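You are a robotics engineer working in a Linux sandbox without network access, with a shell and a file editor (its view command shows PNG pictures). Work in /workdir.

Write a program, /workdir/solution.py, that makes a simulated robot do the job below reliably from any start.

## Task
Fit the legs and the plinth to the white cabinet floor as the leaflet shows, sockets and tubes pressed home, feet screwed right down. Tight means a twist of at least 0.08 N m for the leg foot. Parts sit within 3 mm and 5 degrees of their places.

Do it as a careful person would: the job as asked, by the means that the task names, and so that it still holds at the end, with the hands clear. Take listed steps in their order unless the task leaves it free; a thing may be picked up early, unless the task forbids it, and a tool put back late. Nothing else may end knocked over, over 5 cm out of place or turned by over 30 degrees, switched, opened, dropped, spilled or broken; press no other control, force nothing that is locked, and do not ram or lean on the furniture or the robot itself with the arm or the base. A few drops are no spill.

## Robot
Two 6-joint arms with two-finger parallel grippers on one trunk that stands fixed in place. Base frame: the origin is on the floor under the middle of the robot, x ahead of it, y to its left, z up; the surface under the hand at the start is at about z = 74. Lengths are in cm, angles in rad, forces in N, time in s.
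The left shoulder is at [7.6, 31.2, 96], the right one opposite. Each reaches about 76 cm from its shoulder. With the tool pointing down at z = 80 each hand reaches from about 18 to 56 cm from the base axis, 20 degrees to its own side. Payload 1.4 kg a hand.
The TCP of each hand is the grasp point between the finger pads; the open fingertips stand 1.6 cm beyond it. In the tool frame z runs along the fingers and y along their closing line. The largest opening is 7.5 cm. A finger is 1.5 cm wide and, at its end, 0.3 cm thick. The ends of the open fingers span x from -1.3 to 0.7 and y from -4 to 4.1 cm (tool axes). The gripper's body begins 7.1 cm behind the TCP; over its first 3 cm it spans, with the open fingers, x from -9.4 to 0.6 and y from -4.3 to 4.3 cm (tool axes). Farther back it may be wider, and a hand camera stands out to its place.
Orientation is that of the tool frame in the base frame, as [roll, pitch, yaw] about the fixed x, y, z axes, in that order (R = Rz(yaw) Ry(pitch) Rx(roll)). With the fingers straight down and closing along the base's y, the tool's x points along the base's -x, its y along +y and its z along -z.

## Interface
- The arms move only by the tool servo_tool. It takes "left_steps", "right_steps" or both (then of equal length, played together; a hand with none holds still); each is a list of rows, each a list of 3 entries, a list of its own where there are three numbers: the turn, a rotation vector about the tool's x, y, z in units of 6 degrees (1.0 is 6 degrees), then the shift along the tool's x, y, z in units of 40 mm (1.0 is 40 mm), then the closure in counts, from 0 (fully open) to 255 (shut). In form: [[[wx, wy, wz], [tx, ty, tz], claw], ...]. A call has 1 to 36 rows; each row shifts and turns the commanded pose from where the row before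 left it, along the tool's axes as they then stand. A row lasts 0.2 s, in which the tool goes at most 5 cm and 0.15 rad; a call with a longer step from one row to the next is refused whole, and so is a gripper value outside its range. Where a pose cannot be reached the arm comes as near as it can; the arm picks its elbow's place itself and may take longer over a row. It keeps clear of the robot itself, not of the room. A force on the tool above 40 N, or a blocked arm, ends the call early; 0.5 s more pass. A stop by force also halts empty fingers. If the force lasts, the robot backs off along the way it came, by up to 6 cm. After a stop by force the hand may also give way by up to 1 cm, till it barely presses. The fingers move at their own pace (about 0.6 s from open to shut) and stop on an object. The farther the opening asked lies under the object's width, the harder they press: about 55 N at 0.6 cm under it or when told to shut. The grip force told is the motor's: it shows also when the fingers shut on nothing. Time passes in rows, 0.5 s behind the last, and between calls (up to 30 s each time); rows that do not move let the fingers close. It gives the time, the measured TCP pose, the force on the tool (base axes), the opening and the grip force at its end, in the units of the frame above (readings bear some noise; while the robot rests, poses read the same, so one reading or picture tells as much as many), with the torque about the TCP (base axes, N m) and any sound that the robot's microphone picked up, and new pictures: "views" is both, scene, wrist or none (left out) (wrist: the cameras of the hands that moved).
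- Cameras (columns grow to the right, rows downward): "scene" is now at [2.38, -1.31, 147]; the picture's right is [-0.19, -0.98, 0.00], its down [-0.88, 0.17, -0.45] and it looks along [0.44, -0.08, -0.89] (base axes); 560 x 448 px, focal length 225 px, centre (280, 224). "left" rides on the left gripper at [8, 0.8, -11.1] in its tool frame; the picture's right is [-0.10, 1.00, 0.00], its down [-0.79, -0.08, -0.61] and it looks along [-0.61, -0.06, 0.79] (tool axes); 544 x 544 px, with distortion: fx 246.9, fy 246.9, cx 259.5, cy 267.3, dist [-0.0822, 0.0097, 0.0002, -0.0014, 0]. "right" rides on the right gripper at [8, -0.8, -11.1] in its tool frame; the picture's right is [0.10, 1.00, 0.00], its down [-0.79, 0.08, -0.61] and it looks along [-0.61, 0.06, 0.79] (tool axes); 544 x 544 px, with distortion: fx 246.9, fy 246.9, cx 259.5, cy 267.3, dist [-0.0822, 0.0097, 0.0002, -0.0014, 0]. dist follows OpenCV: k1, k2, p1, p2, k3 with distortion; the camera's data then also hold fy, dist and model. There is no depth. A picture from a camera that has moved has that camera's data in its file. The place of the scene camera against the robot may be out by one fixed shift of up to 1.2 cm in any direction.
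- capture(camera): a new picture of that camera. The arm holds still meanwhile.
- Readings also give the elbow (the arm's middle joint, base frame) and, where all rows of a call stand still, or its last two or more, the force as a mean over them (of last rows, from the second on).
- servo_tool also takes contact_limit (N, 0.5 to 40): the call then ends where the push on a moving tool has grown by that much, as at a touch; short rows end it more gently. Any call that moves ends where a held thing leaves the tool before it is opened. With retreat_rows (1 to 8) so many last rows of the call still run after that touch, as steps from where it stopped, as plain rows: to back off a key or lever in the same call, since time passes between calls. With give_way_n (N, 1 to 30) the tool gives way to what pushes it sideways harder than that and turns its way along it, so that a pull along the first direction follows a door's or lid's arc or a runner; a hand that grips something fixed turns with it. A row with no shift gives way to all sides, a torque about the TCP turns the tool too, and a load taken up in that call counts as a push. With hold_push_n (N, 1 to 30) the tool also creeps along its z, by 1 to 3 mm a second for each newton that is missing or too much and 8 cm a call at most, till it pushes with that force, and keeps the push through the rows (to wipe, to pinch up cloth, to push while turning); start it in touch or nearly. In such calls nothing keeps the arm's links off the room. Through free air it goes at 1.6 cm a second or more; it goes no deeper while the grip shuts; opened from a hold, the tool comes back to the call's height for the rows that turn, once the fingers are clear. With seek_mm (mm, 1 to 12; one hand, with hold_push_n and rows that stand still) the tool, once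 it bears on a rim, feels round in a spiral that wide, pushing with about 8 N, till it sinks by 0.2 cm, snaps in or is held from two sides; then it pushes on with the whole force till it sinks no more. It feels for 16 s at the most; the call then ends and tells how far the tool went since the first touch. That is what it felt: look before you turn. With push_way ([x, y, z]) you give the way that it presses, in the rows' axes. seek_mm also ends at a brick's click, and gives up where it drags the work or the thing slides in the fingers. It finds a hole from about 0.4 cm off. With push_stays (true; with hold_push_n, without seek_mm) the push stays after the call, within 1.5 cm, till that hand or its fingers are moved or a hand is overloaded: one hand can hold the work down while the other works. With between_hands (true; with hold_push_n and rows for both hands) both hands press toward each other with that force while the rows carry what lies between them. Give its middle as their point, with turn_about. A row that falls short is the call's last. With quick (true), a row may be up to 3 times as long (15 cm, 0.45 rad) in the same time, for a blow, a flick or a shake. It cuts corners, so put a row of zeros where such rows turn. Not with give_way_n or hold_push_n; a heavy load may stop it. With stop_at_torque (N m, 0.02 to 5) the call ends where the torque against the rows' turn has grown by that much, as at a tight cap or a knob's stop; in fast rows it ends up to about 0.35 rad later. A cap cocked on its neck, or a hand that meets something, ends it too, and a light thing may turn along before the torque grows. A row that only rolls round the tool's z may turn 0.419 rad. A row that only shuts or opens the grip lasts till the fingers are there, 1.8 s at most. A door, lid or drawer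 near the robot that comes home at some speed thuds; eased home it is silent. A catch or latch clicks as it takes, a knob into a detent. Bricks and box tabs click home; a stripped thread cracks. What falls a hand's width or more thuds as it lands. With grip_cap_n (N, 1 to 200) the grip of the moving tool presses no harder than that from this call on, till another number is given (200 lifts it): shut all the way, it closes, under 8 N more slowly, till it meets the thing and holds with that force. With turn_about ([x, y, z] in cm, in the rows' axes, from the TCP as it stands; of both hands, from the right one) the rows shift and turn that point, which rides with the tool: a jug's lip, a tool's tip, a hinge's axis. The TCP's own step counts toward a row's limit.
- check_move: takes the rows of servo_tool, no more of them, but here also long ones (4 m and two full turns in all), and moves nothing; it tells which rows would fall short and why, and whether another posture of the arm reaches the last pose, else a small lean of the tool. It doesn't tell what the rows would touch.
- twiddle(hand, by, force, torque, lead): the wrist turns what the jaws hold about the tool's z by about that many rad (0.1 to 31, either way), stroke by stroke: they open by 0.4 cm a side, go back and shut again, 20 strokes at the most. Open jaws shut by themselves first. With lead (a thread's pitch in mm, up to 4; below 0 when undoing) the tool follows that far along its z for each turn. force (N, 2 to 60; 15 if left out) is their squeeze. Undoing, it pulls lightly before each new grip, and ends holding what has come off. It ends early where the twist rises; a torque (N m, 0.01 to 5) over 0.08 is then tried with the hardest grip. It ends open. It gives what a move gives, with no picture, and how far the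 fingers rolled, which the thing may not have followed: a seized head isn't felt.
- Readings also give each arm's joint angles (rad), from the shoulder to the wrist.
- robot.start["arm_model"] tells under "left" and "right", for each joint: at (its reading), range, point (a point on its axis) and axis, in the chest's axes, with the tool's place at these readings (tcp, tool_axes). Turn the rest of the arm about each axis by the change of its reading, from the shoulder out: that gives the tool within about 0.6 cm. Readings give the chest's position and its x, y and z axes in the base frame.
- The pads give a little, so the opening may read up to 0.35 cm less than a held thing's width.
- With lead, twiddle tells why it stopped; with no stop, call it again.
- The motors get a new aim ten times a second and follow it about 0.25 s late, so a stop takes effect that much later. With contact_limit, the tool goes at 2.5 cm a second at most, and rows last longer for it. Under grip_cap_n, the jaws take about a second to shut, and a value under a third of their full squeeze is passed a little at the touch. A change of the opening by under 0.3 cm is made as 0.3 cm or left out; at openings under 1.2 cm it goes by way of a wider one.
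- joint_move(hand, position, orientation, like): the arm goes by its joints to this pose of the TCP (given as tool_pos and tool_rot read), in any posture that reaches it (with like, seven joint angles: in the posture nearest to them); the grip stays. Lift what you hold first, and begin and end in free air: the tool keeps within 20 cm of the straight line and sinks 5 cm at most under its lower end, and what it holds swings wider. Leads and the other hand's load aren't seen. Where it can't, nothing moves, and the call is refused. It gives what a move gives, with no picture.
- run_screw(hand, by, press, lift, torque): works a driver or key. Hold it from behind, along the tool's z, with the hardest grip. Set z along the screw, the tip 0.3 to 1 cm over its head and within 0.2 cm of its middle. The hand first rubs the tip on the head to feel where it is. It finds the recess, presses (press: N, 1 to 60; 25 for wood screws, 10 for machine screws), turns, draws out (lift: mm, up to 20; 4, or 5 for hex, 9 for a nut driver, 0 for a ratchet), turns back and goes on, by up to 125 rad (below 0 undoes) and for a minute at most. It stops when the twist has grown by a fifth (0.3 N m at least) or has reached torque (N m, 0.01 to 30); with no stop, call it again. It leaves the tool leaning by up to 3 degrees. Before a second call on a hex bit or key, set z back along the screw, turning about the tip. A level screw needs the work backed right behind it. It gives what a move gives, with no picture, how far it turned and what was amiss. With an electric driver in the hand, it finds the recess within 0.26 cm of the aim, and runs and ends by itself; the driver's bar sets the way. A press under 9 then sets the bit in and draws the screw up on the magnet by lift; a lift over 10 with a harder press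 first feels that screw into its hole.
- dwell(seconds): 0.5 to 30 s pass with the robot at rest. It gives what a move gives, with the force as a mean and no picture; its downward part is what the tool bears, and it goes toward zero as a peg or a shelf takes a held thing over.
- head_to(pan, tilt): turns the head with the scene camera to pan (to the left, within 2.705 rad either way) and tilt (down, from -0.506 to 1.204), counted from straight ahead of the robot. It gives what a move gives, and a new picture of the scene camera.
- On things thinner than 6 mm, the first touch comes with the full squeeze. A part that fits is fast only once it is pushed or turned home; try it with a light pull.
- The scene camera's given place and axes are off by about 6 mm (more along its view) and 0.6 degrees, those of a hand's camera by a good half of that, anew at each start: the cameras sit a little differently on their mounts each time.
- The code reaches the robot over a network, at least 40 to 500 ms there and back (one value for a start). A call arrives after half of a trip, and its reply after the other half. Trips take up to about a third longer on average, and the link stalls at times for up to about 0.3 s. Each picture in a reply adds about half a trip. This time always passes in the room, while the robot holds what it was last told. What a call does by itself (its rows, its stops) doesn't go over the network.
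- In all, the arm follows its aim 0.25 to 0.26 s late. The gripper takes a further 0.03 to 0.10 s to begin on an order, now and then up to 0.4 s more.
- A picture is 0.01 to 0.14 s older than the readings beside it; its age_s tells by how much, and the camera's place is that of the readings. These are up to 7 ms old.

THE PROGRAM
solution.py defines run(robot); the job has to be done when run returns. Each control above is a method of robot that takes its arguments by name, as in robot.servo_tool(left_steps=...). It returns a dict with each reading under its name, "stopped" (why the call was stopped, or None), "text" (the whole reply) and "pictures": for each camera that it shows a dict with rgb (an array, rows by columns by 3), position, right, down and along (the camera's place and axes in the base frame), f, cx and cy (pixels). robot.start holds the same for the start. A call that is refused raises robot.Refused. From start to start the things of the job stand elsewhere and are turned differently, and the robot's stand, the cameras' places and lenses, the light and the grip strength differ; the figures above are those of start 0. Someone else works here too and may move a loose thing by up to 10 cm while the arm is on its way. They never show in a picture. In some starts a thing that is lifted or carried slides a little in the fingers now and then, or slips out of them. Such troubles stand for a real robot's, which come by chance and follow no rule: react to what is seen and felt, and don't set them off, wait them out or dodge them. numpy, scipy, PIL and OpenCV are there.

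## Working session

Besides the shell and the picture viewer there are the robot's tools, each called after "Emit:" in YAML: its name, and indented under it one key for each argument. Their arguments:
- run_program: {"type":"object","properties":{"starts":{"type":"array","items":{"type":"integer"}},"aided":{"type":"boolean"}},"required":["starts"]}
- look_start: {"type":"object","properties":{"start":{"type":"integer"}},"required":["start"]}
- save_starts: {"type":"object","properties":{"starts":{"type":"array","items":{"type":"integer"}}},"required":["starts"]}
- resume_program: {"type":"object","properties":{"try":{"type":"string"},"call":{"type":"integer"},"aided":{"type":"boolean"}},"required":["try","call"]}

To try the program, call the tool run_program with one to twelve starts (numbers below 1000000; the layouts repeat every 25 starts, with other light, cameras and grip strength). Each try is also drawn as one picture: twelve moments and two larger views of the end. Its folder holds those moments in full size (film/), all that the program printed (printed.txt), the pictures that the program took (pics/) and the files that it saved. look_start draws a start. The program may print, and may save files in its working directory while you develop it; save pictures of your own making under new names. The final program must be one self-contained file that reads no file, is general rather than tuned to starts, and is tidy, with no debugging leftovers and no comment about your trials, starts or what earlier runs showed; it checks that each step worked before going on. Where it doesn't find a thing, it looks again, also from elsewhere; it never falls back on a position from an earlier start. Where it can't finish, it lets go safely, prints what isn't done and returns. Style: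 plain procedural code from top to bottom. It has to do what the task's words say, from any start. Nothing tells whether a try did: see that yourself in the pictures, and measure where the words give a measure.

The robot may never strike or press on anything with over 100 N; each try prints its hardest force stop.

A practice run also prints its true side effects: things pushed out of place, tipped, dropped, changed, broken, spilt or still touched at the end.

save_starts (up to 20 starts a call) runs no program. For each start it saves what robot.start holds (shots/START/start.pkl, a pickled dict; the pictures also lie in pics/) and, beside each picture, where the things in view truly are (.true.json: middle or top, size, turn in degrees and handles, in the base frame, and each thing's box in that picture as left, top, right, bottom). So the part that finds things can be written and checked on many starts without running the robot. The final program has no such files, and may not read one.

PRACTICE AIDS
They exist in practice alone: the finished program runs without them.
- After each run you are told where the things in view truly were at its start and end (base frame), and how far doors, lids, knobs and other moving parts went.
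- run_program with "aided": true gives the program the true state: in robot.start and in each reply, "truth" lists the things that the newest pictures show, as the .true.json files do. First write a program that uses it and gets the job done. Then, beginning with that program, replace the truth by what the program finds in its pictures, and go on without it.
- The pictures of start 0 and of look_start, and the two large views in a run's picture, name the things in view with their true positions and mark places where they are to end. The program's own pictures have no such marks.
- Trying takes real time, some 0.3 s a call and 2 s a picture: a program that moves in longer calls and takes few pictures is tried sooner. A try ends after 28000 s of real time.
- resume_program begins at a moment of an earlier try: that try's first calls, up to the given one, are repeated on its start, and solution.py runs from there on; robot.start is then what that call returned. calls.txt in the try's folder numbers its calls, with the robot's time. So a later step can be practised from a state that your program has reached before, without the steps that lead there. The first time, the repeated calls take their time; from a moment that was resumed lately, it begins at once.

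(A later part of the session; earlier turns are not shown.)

View /workdir/v/a.png

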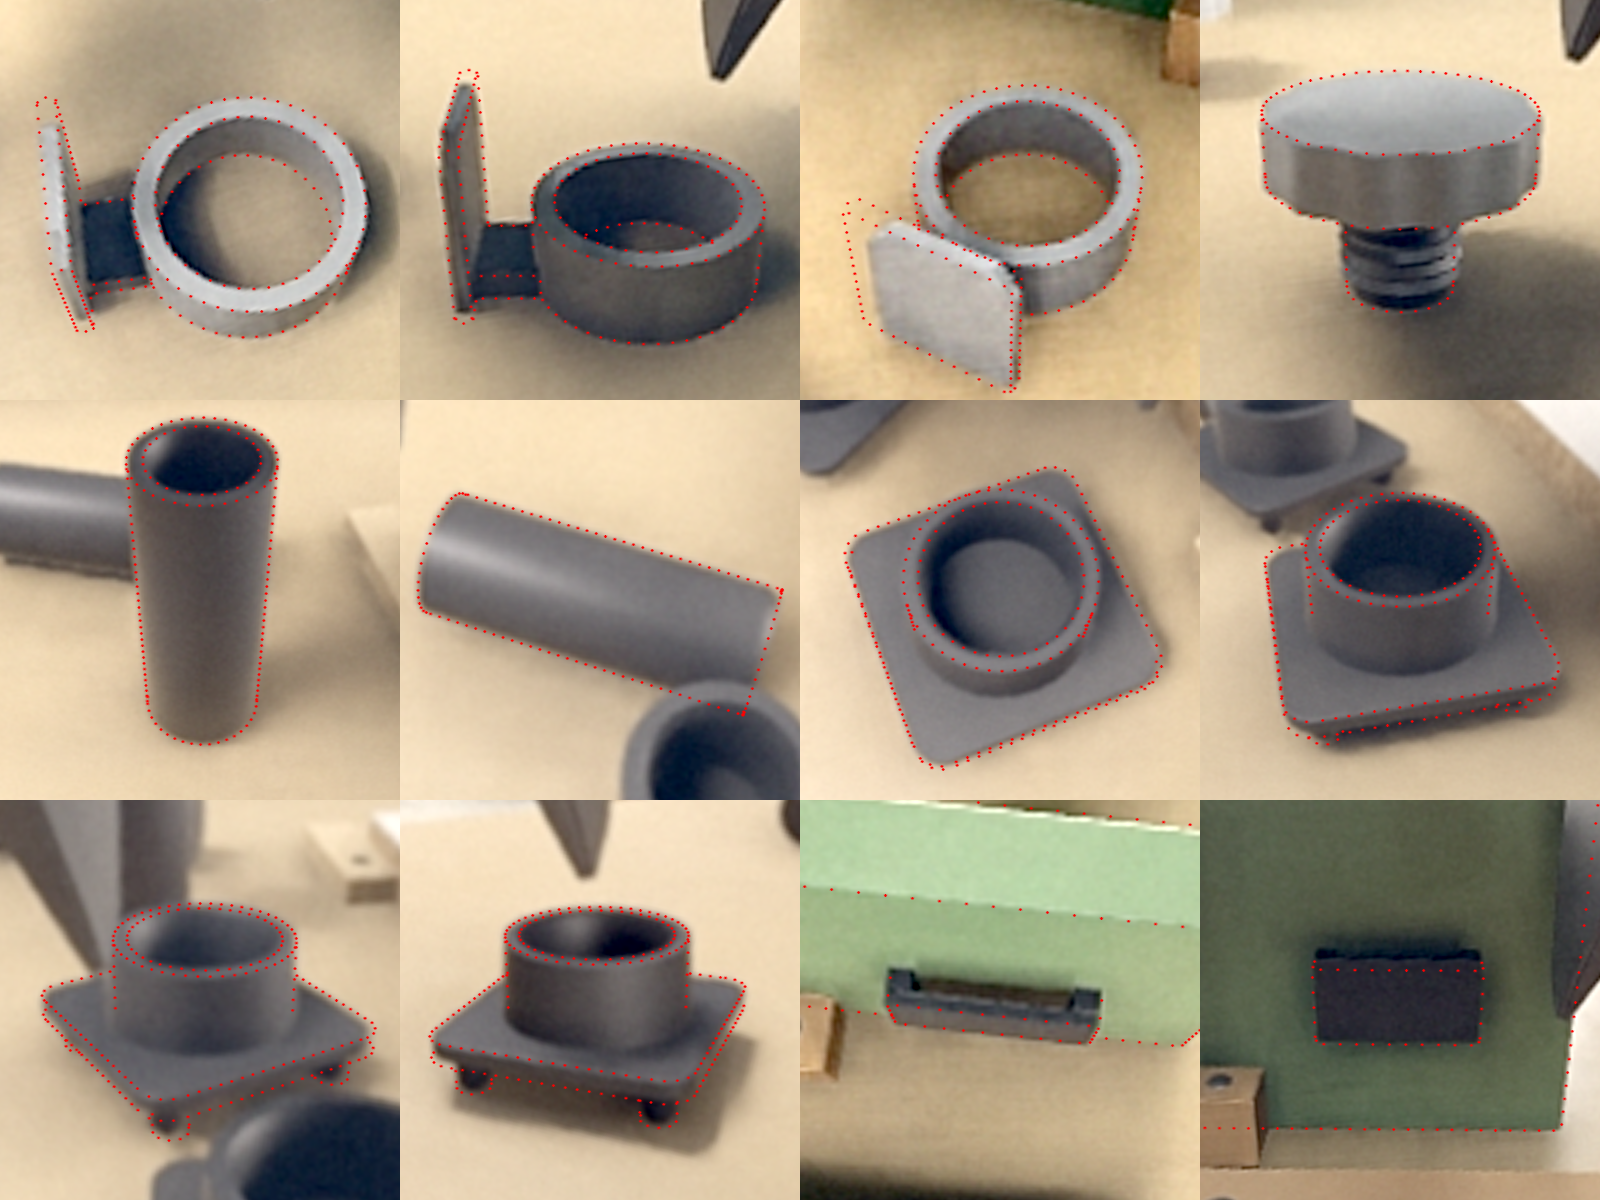

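```bash
cd /workdir && ls && wc -l src/*.py exp/*.py && cat src/a_head.py src/b_arm.py
```

```text
build.py
cal.pkl
cal2.pkl
exp
mont.py
off.py
pics
plot.py
runs
shots
show.py
solution.py
src
start0
t.py
t1.py
t2.py
t3.py
t4.py
t5.py
t6.py
t7.py
t8.py
v
   79 src/a_head.py
  133 src/b_arm.py
  117 src/c_motion.py
  113 src/d_parts.py
  152 src/e_camera.py
   77 src/f_fit.py
   39 exp/base0.py
   58 exp/base1.py
   21 exp/boot.py
   39 exp/dev.py
   33 exp/e1.py
   12 exp/e2.py
   25 exp/e3.py
   41 exp/e4.py
   33 exp/e5.py
  972 total
"""Fit four legs and the plinth to the cabinet floor, in the order of the leaflet.

Lengths are in cm, angles in rad, forces in N. Poses are 4 x 4 matrices in the work
frame: its origin is on the table under the middle of the cabinet floor, x points to
the plinth's side and z up.
"""
from types import SimpleNamespace

import cv2
import numpy as np
from numpy.linalg import inv, norm
from scipy.spatial.transform import Rotation

DEG = np.pi / 180
X, Y, Z = np.eye(3)

job = SimpleNamespace()


class Setback(Exception):
    """A step did not work out; look again and start it anew."""


# ---------------------------------------------------------------- geometry

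def unit(v):
    return v / np.maximum(norm(v, axis=-1, keepdims=True), 1e-9)


def shift(v):
    v = np.asarray(v, float)
    T = np.zeros(v.shape[:-1] + (4, 4)) + np.eye(4)
    T[..., :3, 3] = v
    return T


def turn(axis, angle=1.0):
    w = np.asarray(axis, float) * np.asarray(angle, float)[..., None]
    T = shift(w * 0)
    T[..., :3, :3] = Rotation.from_rotvec(w.reshape(-1, 3)).as_matrix().reshape(w.shape + (3,))
    return T


def frame(x, y, z, origin):
    T = shift(origin)
    u, _, vt = np.linalg.svd(np.stack([x, y, z], -1))
    T[..., :3, :3] = u @ vt
    return T


def apply(T, points):
    return points @ np.swapaxes(T[..., :3, :3], -1, -2) + T[..., None, :3, 3]


def spot(T, point=(0, 0, 0)):
    return T[..., :3, :3] @ np.asarray(point, float) + T[..., :3, 3]


def nudged(T, step):
    """T shifted by step[:3] and turned about its own origin by step[3:], in outer axes."""
    moved = turn(step[..., 3:]) @ T
    moved[..., :3, 3] = T[..., :3, 3] + step[..., :3]
    return moved


def step_to(A, B):
    """The step that nudges A onto B."""
    return np.r_[spot(B) - spot(A), Rotation.from_matrix(B[:3, :3] @ A[:3, :3].T).as_rotvec()]


def lean(T):
    return np.arccos(np.clip(T[..., 2, 2], -1, 1))


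def jacobian(function, x, h=1e-4):
    y = function(x)
    return y, np.stack([(function(x + d) - y) / h for d in np.eye(len(x)) * h], -1)


# ---------------------------------------------------------------- the arm's model

LINKS = np.array([[2, 0, 0], [0, 0, 26.4], [24.5, 0, 6], [7.4, 0, 0], [0, 0, 0], [16.63, 0, -4.4]])
AXES = np.array([Z, Y, Y, Y, Z, X])
FLANGE = turn(Y, 90 * DEG)
DOWN = turn(Y, 180 * DEG)
LOWEST = np.array([-2.0, -1.5, -1.24, -1.52, -1.5, -2.04])
HIGHEST = np.array([2.0, 2.04, 1.46, 1.52, 1.5, 2.04])
STIFFNESS = np.array([80, 80, 80, 10, 10, 10])                 # N m / rad
FRICTION = np.array([6, 8, 8, 18, 17, 14]) * 1e-3              # lag of a moving joint, rad
LOAD_FRICTION = np.array([2, 2, 2, 8, 8, 8]) * 1e-3            # and its growth, rad / N m
DAMPING = np.array([0.05, 0.05, 0.05, 0.15, 0.12, 0.1])        # s
BACKLASH = np.array([0.18, 0.08, 0.01, 0.05, 0.13, 0.08]) * DEG
MASSES = np.array([0, 1.47, 0.98, 0.47, 0.4, 0.7])
ROW_TIME = 0.2

# What is learnt anew in each job: joint zeros, pose of the shoulder, pose of the camera on
# its mount, and the flex of the joints.
ERROR_MEAN = np.r_[np.zeros(10), -0.9 * DEG, np.zeros(7), np.array([0, .04, .04, .35, .3, 0]) * DEG]
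ERROR_SPREAD = np.r_[np.array([.5, .5, .5, 3, 3, 3]) * DEG, 2, 2, 1, np.array([.3, .4, 1]) * DEG,
                     .25, .25, .25, np.full(3, .3 * DEG), np.array([.01, .01, .02, .1, .1, .01]) * DEG]


def joint_frames(q):
    """The frames of the six joints and of the tool, from the shoulder."""
    frames, T = [], np.eye(4)
    turns = turn(AXES, q)
    for j in range(6):
        frames.append(T @ turns[..., j, :, :])
        T = frames[-1] @ shift(LINKS[j])
    return np.stack(frames + [T @ FLANGE], -3)


def joint_angles(T):
    """Joint angles for tool poses given from the shoulder; nan where out of reach."""
    wrist = spot(T, [-4.4, 0, -16.63])
    swing = np.arctan2(wrist[..., 1], wrist[..., 0])
    M = turn(Z, -swing) @ T @ FLANGE.T
    pitch = np.arctan2(-M[..., 2, 0], M[..., 0, 0])
    out = norm(wrist[..., :2], axis=-1) - 2 - 7.4 * np.cos(pitch)
    up = wrist[..., 2] + 7.4 * np.sin(pitch)
    upper, fore = norm(LINKS[1]), norm(LINKS[2])
    cosine = (out ** 2 + up ** 2 - upper ** 2 - fore ** 2) / (2 * upper * fore)
    bend = np.arccos(np.where(abs(cosine) <= 1, cosine, np.nan))
    shoulder = np.arctan2(out, up) - np.arctan2(fore * np.sin(bend), upper + fore * np.cos(bend))
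    elbow = bend - np.arctan2(LINKS[2, 0], LINKS[2, 2])
    return np.stack([swing, shoulder, elbow, pitch - shoulder - elbow,
                     np.arcsin(np.clip(M[..., 1, 0], -1, 1)),
                     np.arctan2(-M[..., 1, 2], M[..., 1, 1])], -1)


def joint_rates(q, point=(0, 0, 0)):
    """How a point of the tool shifts, and the tool turns, with each joint (6 x 6)."""
    frames = joint_frames(q)
    axes = np.einsum("jab,jb->ja", frames[:6, :3, :3], AXES)
    return np.c_[np.cross(axes, spot(frames[6], point) - spot(frames[:6])), axes].T


def weight_torque(q):
    frames = joint_frames(q)
    origins = spot(frames)
    middles = (origins[:6] + origins[1:]) / 2
    middles[4:] = origins[4] + np.outer([2, 8], frames[6, :3, 2])
    axes = np.einsum("jab,jb->ja", frames[:6, :3, :3], AXES)
    levers = np.array([MASSES[j:] @ (middles[j:] - origins[j]) for j in range(6)])
    return np.sum(np.cross(levers, -0.0981 * Z) * axes, 1)


def shoulder_pose(arm, errors=None):
    return nudged(arm.shoulder, (arm.errors if errors is None else errors)[6:12])


def tool_pose(arm, q=None):
    return shoulder_pose(arm) @ joint_frames(arm.q if q is None else q)[..., 6, :, :]


def posture(arm, T, margin=0.05):
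    """The arm's true joint angles for tool poses; nan where it can't take them."""
    q = joint_angles(inv(shoulder_pose(arm)) @ T)
    motor = q - arm.errors[:6]
    within = np.all((motor > LOWEST + margin) & (motor < HIGHEST - margin), -1)
    return np.where(within[..., None], q, np.nan)


def true_angles(arm, errors):
    torque = weight_torque(arm.motor) - arm.effort
    return arm.motor + errors[:6] + errors[18:] * torque - BACKLASH * arm.way


def camera_pose(arm, errors):
    tool = shoulder_pose(arm, errors) @ joint_frames(true_angles(arm, errors))[6]
    return tool @ nudged(arm.mount, errors[12:18])


def read_pose(reply, hand):
    T = shift(reply[hand + "_tool_pos"])
    T[:3, :3] = Rotation.from_euler("xyz", reply[hand + "_tool_rot"]).as_matrix()
    return T


def given_camera(picture):
    return frame(picture["right"], picture["down"], picture["along"], picture["position"])


def read_arm(arm, reply):
    """Take over a reply's readings; the tool's pose is told more finely than the joints."""
    a = reply[arm.name + "_joint angles"]
    motor = np.array([-arm.side * a[0], a[1], a[3] - np.pi / 2, a[4],
                      arm.side * (a[5] - np.pi / 2), -arm.side * a[6]])
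    weights = np.array([100, 100, 100, 2000, 2000, 2000])
    miss = step_to(joint_frames(motor)[6], inv(arm.root) @ read_pose(reply, arm.name)) * weights
    rates = joint_rates(motor) * weights[:, None]
    motor += np.linalg.solve(rates.T @ rates + 1e6 * np.eye(6), rates.T @ miss)
    if arm.motor is not None:
        arm.way = np.clip(arm.way + (motor - arm.motor) / np.maximum(BACKLASH, 0.002), -1, 1)
    arm.motor = motor
    arm.q = true_angles(arm, arm.errors)
    arm.opening = reply[arm.name + "_gripper_width"]
    arm.reply = reply


def make_arm(name, side):
    start = job.robot.start
    arm = SimpleNamespace(
        name=name, side=side, root=shift([6, 30 * side, 96]), shoulder=shift([6, 30 * side, 96]),
        mount=inv(read_pose(start, name)) @ given_camera(start["pictures"][name]),
        errors=ERROR_MEAN.copy(), doubt=np.diag(ERROR_SPREAD ** 2), lag=np.zeros((2, 6)),
        motor=None, way=np.zeros(6), effort=np.zeros(6), claw=0, load=None, grip=None)
    read_arm(arm, start)
    arm.command = arm.motor.copy()
    return arm
```

```bash
cd /workdir && cat src/c_motion.py src/d_parts.py
```

```text
# ---------------------------------------------------------------- driving the joints

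def closure(opening):
    return int(np.clip(round(255 * (1 - opening / 7.5)), 0, 255))


def command_rows(arm, commands):
    """servo_tool's rows for a run of motor commands; long steps are split up."""
    rows, last = [], arm.command
    for command in commands:
        pieces = 1
        while True:
            between = np.linspace(last, command, pieces + 1)
            poses = joint_frames(between)[:, 6]
            steps = inv(poses[:-1]) @ poses[1:]
            turns = Rotation.from_matrix(steps[:, :3, :3]).as_rotvec()
            if norm(turns, axis=1).max() < 0.145 and norm(spot(steps), axis=1).max() < 4.8:
                break
            pieces += 1
        for w, t, q in zip(turns, spot(steps), between[1:]):
            rows.append(([(w / (6 * DEG)).tolist(), (t / 4).tolist(), arm.claw], q))
        last = command
    return rows


def take_up_command(arm):
    """After a stop the commanded pose is unknown: set it to where the tool is."""
    arm.command = np.clip(arm.motor, LOWEST, HIGHEST)
    T = arm.root @ joint_frames(arm.command)[6]
    arm.effort = np.zeros(6)
    try:
        read_arm(arm, job.robot.joint_move(
            hand=arm.name, position=spot(T).tolist(), like=arm.reply[arm.name + "_joint angles"],
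            orientation=Rotation.from_matrix(T[:3, :3]).as_euler("xyz").tolist()))
    except job.robot.Refused:
        pass


def send(arm, commands, picture=False):
    rows = command_rows(arm, np.clip(commands, LOWEST, HIGHEST))
    while rows:
        batch, rows = rows[:36], rows[36:]
        reply = job.robot.servo_tool(**{arm.name + "_steps": [row for row, _ in batch]},
                                     views="wrist" if picture and not rows else "none")
        arm.command = batch[-1][1]
        read_arm(arm, reply)
        if reply["stopped"]:
            take_up_command(arm)
            raise Setback(f"the {arm.name} arm was stopped: {reply['stopped']}")


def motor_command(arm, q, way, effort):
    """The command that brings the joints to q, moving them this way against their friction."""
    torque = weight_torque(q) - effort
    lag = FRICTION + LOAD_FRICTION * abs(torque) + np.where(way > 0, arm.lag[0], arm.lag[1])
    return q - arm.errors[:6] - arm.errors[18:] * torque + way * (lag + BACKLASH) + effort / STIFFNESS


def effort_for(arm, q, wrench=np.zeros(6), point=(0, 0, 0)):
    """Joint torques that bear the load and exert a wrench (N, N cm) at a point of the tool."""
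    effort = joint_rates(q, point).T @ np.ravel(np.reshape(wrench, (2, 3)) @ shoulder_pose(arm)[:3, :3])
    if arm.load:
        effort += joint_rates(q, spot(arm.grip))[2] * arm.load.kind.weight
    return effort / 100


def follow(arm, path, rest=2, picture=False, learn=True):
    """Go through free air along a run of postures, one a row."""
    commands, last, way = [], arm.q, np.zeros(6)
    turned_at = arm.q.copy()
    for q in list(path) + [path[-1]] * rest:
        new_way = np.where(abs(q - last) > 1e-4, np.sign(q - last), way)
        turned_at = np.where(new_way != way, last, turned_at)
        way = new_way
        arm.effort = effort_for(arm, q)
        commands.append(motor_command(arm, q, way, arm.effort) + DAMPING * (q - last) / ROW_TIME)
        last = q
    send(arm, commands, picture)
    if learn and rest >= 2:
        short = np.clip((last - arm.q) * way, -0.01, 0.01)
        telling = (abs(last - turned_at) > 0.012) | (short > 0)
        arm.lag += 0.5 * short * telling * np.array([way > 0, way < 0])
        arm.lag = np.clip(arm.lag, -0.012, 0.02)


def eased(rows):
    """Shares of a way, row by row, that start and end gently."""
    t = np.arange(1, rows + 1) / rows
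    return t * t * (3 - 2 * t)


def straight_path(arm, goal, speed):
    start = tool_pose(arm)
    step = step_to(start, goal)
    rows = int(max(norm(step[:3]), 20 * norm(step[3:])) / (speed * ROW_TIME)) + 2
    path = posture(arm, nudged(start, np.outer(eased(rows), step)), 0.0)
    if np.isnan(path[-1]).any():
        raise Setback("a pose is out of reach")
    return path[~np.isnan(path).any(1)]


def glide(arm, goal, speed=5.0, **options):
    follow(arm, straight_path(arm, goal, speed), **options)


def swing_path(start, goal, pace=1.0):
    poses = joint_frames(np.linspace(start, goal, 9))[:, 6]
    steps = np.array([step_to(a, b) for a, b in zip(poses, poses[1:])])
    rows = 8 * max(norm(steps[:, :3], axis=1).max() / 2.8, norm(steps[:, 3:], axis=1).max() / 0.085)
    return start + np.outer(eased(int(rows / pace) + 3), goal - start)


def set_fingers(arm, opening, rows=2, picture=False):
    arm.claw = closure(opening)
    send(arm, [arm.command] * rows, picture)


# ---------------------------------------------------------------- shapes
# A shape is a table of upright prisms: middle (3), half sizes (3), corner radius, bore radius.

def rod(radius, bottom, top, bore=0.0, x=0.0, y=0.0):
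    return [x, y, (bottom + top) / 2, radius, radius, (top - bottom) / 2, radius, bore]


def box(xs, ys, zs, corner=0.0):
    spans = np.array([xs, ys, zs], float)
    return [*spans.mean(1), *abs(spans[:, 1] - spans[:, 0]) / 2, corner, 0.0]


def distance(shape, points):
    """Signed distance of points from a shape."""
    x, y, z = (abs(points[..., k, None] - shape[:, k]) for k in range(3))
    u, v = x - shape[:, 3] + shape[:, 6], y - shape[:, 4] + shape[:, 6]
    side = np.where((u > 0) & (v > 0), np.sqrt(u * u + v * v), np.maximum(u, v)) - shape[:, 6]
    if shape[:, 7].any():
        side = np.where(shape[:, 7] > 0, np.maximum(side, shape[:, 7] - np.sqrt(x * x + y * y)), side)
    up = z - shape[:, 5]
    return np.where((side > 0) & (up > 0), np.sqrt(side * side + up * up), np.maximum(side, up)).min(-1)


def blocked(shape, points, eye):
    """Which of the lines from points to the eye pass through the shape."""
    start = points[:, None] - shape[:, :3]
    way = unit(eye - points)[:, None] + 1e-9
    walls = (np.array([-1, 1])[:, None, None, None] * (shape[:, 3:6] - 0.02) - start) / way
    enter = np.maximum(walls.min(0).max(-1), 0)
    leave = np.minimum(walls.max(0).min(-1), norm(eye - points, axis=1)[:, None])
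    flat = np.sum(way[..., :2] ** 2, -1)
    nearest = -np.sum(start[..., :2] * way[..., :2], -1) / flat
    beside = np.sum(start[..., :2] ** 2, -1) - nearest ** 2 * flat

    def length_within(radius):
        half = np.sqrt(np.maximum(radius ** 2 - beside, 0) / flat)
        return np.maximum(np.minimum(leave, nearest + half) - np.maximum(enter, nearest - half), 0)

    outer = norm(shape[:, 3:5] - shape[:, 6:7], axis=1) + shape[:, 6] - 0.02
    rounded = (shape[:, 6] > 0) & (shape[:, 6] < shape[:, 3])
    return (length_within(outer - 0.15 * rounded) - length_within(shape[:, 7] + 0.02) > 0.03).any(1)


def ticks(low, high, gap):
    count = max(int(round(abs(high - low) / gap)), 1)
    return low + (np.arange(count) + 0.5) * (high - low) / count


def sharp_edges(shape, gap):
    """Points and directions (6) along the outer edges of a shape."""
    edges = []
    for index, (x, y, z, a, b, h, corner, bore) in enumerate(shape):
        rim, own = [], []
        for sign in (-1, 1):
            if corner < a:
                rim += [[t, sign * b, 1, 0] for t in ticks(corner - a, a - corner, gap)]
                rim += [[sign * a, t, 0, 1] for t in ticks(corner - b, b - corner, gap)]
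            if corner == 0:
                own += [[x + sign * a, y + s * b, t, 0, 0, 1] for s in (-1, 1) for t in ticks(z - h, z + h, gap)]
        for radius, u, v in ((corner, a - corner, b - corner), (bore, 0, 0)):
            for angle in ticks(0, 2 * np.pi, gap / radius) if radius else ():
                c, s = np.cos(angle), np.sin(angle)
                rim.append([np.sign(c) * u + radius * c, np.sign(s) * v + radius * s, -s, c])
        own = np.array(own + [[x + u, y + v, level, c, s, 0] for u, v, c, s in rim for level in (z - h, z + h)])
        others = np.delete(shape, index, 0)
        edges.append(own[distance(others, own[:, :3]) > 0.01] if len(others) else own)
    return np.vstack(edges)


def outline(kind, eye):
    """The edges and contours of a part that an eye sees, in the part's own frame."""
    edges = [kind.edges]
    for x, y, z, a, _, h, corner, _ in kind.shape:
        away = np.hypot(eye[0] - x, eye[1] - y)
        if corner == a < away:
            levels = ticks(z - h, z + h, kind.gap)
            for angle in np.arctan2(eye[1] - y, eye[0] - x) + np.array([-1, 1]) * np.arccos(a / away):
                edges.append([x + a * np.cos(angle), y + a * np.sin(angle), 0, 0, 0, 1]
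                             + np.outer(levels, [0, 0, 1, 0, 0, 0]))
    edges = np.vstack(edges)
    return edges[~blocked(kind.shape, edges[:, :3], eye)]


def make_kind(name, pieces, gap=0.25, **facts):
    shape = np.array(pieces, float)
    low, high = (shape[:, :3] - shape[:, 3:6]).min(0), (shape[:, :3] + shape[:, 3:6]).max(0)
    return SimpleNamespace(name=name, shape=shape, gap=gap, edges=sharp_edges(shape, gap),
                           middle=(low + high) / 2, size=norm(high - low) / 2, height=high[2], **facts)


# ---------------------------------------------------------------- the parts and the bench

TABLE_HEIGHT = 74.0
FLOOR_TOP = 1.8
FLOOR_HALF = np.array([13.0, 15.0])
LEGS = np.array([[5.2, -10.5, 0], [5.2, 10.5, 0], [-8.5, -10.5, 0], [-8.5, 10.5, 0]])
PEGS = [(x, y) for x in (-2.1, 2.1) for y in (-2.1, 2.1)]
HOLES = np.array([leg + [x, y, FLOOR_TOP] for leg in LEGS for x, y in PEGS])
HOLE_RADIUS = 0.4

SOCKET = make_kind(
    "leg socket", [box((-2.9, 2.9), (-2.9, 2.9), (0.8, 1.3), 0.6), rod(2.0, 1.3, 3.1, 1.7)]
    + [rod(0.38, 0, 0.8, x=x, y=y) for x, y in PEGS], weight=0.3)
TUBE = make_kind("leg tube", [rod(1.6, 0, 5.4), rod(1.6, 5.4, 8.4, 1.25)], weight=0.4)
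CLIP = make_kind(
    "plinth clip", [rod(2.05, 0, 1.6, 1.65), box((1.9, 3.05), (-0.8, 0.8), (0, 0.5)),
                    box((3.05, 3.35), (-1.5, 1.5), (0, 3.4))], weight=0.1)
FOOT = make_kind("leg foot", [rod(0.97, 0, 2.2), rod(2.33, 2.2, 3.4)], weight=0.3)
PLINTH = make_kind(
    "plinth board", [box((0, 1.6), (-15, 15), (0, 9.8))]
    + [box((-0.7, 0), (y - 2.05, y + 2.05), (3.0, 5.0)) for y in (-10.5, 10.5)], gap=0.4, weight=3.0)
```

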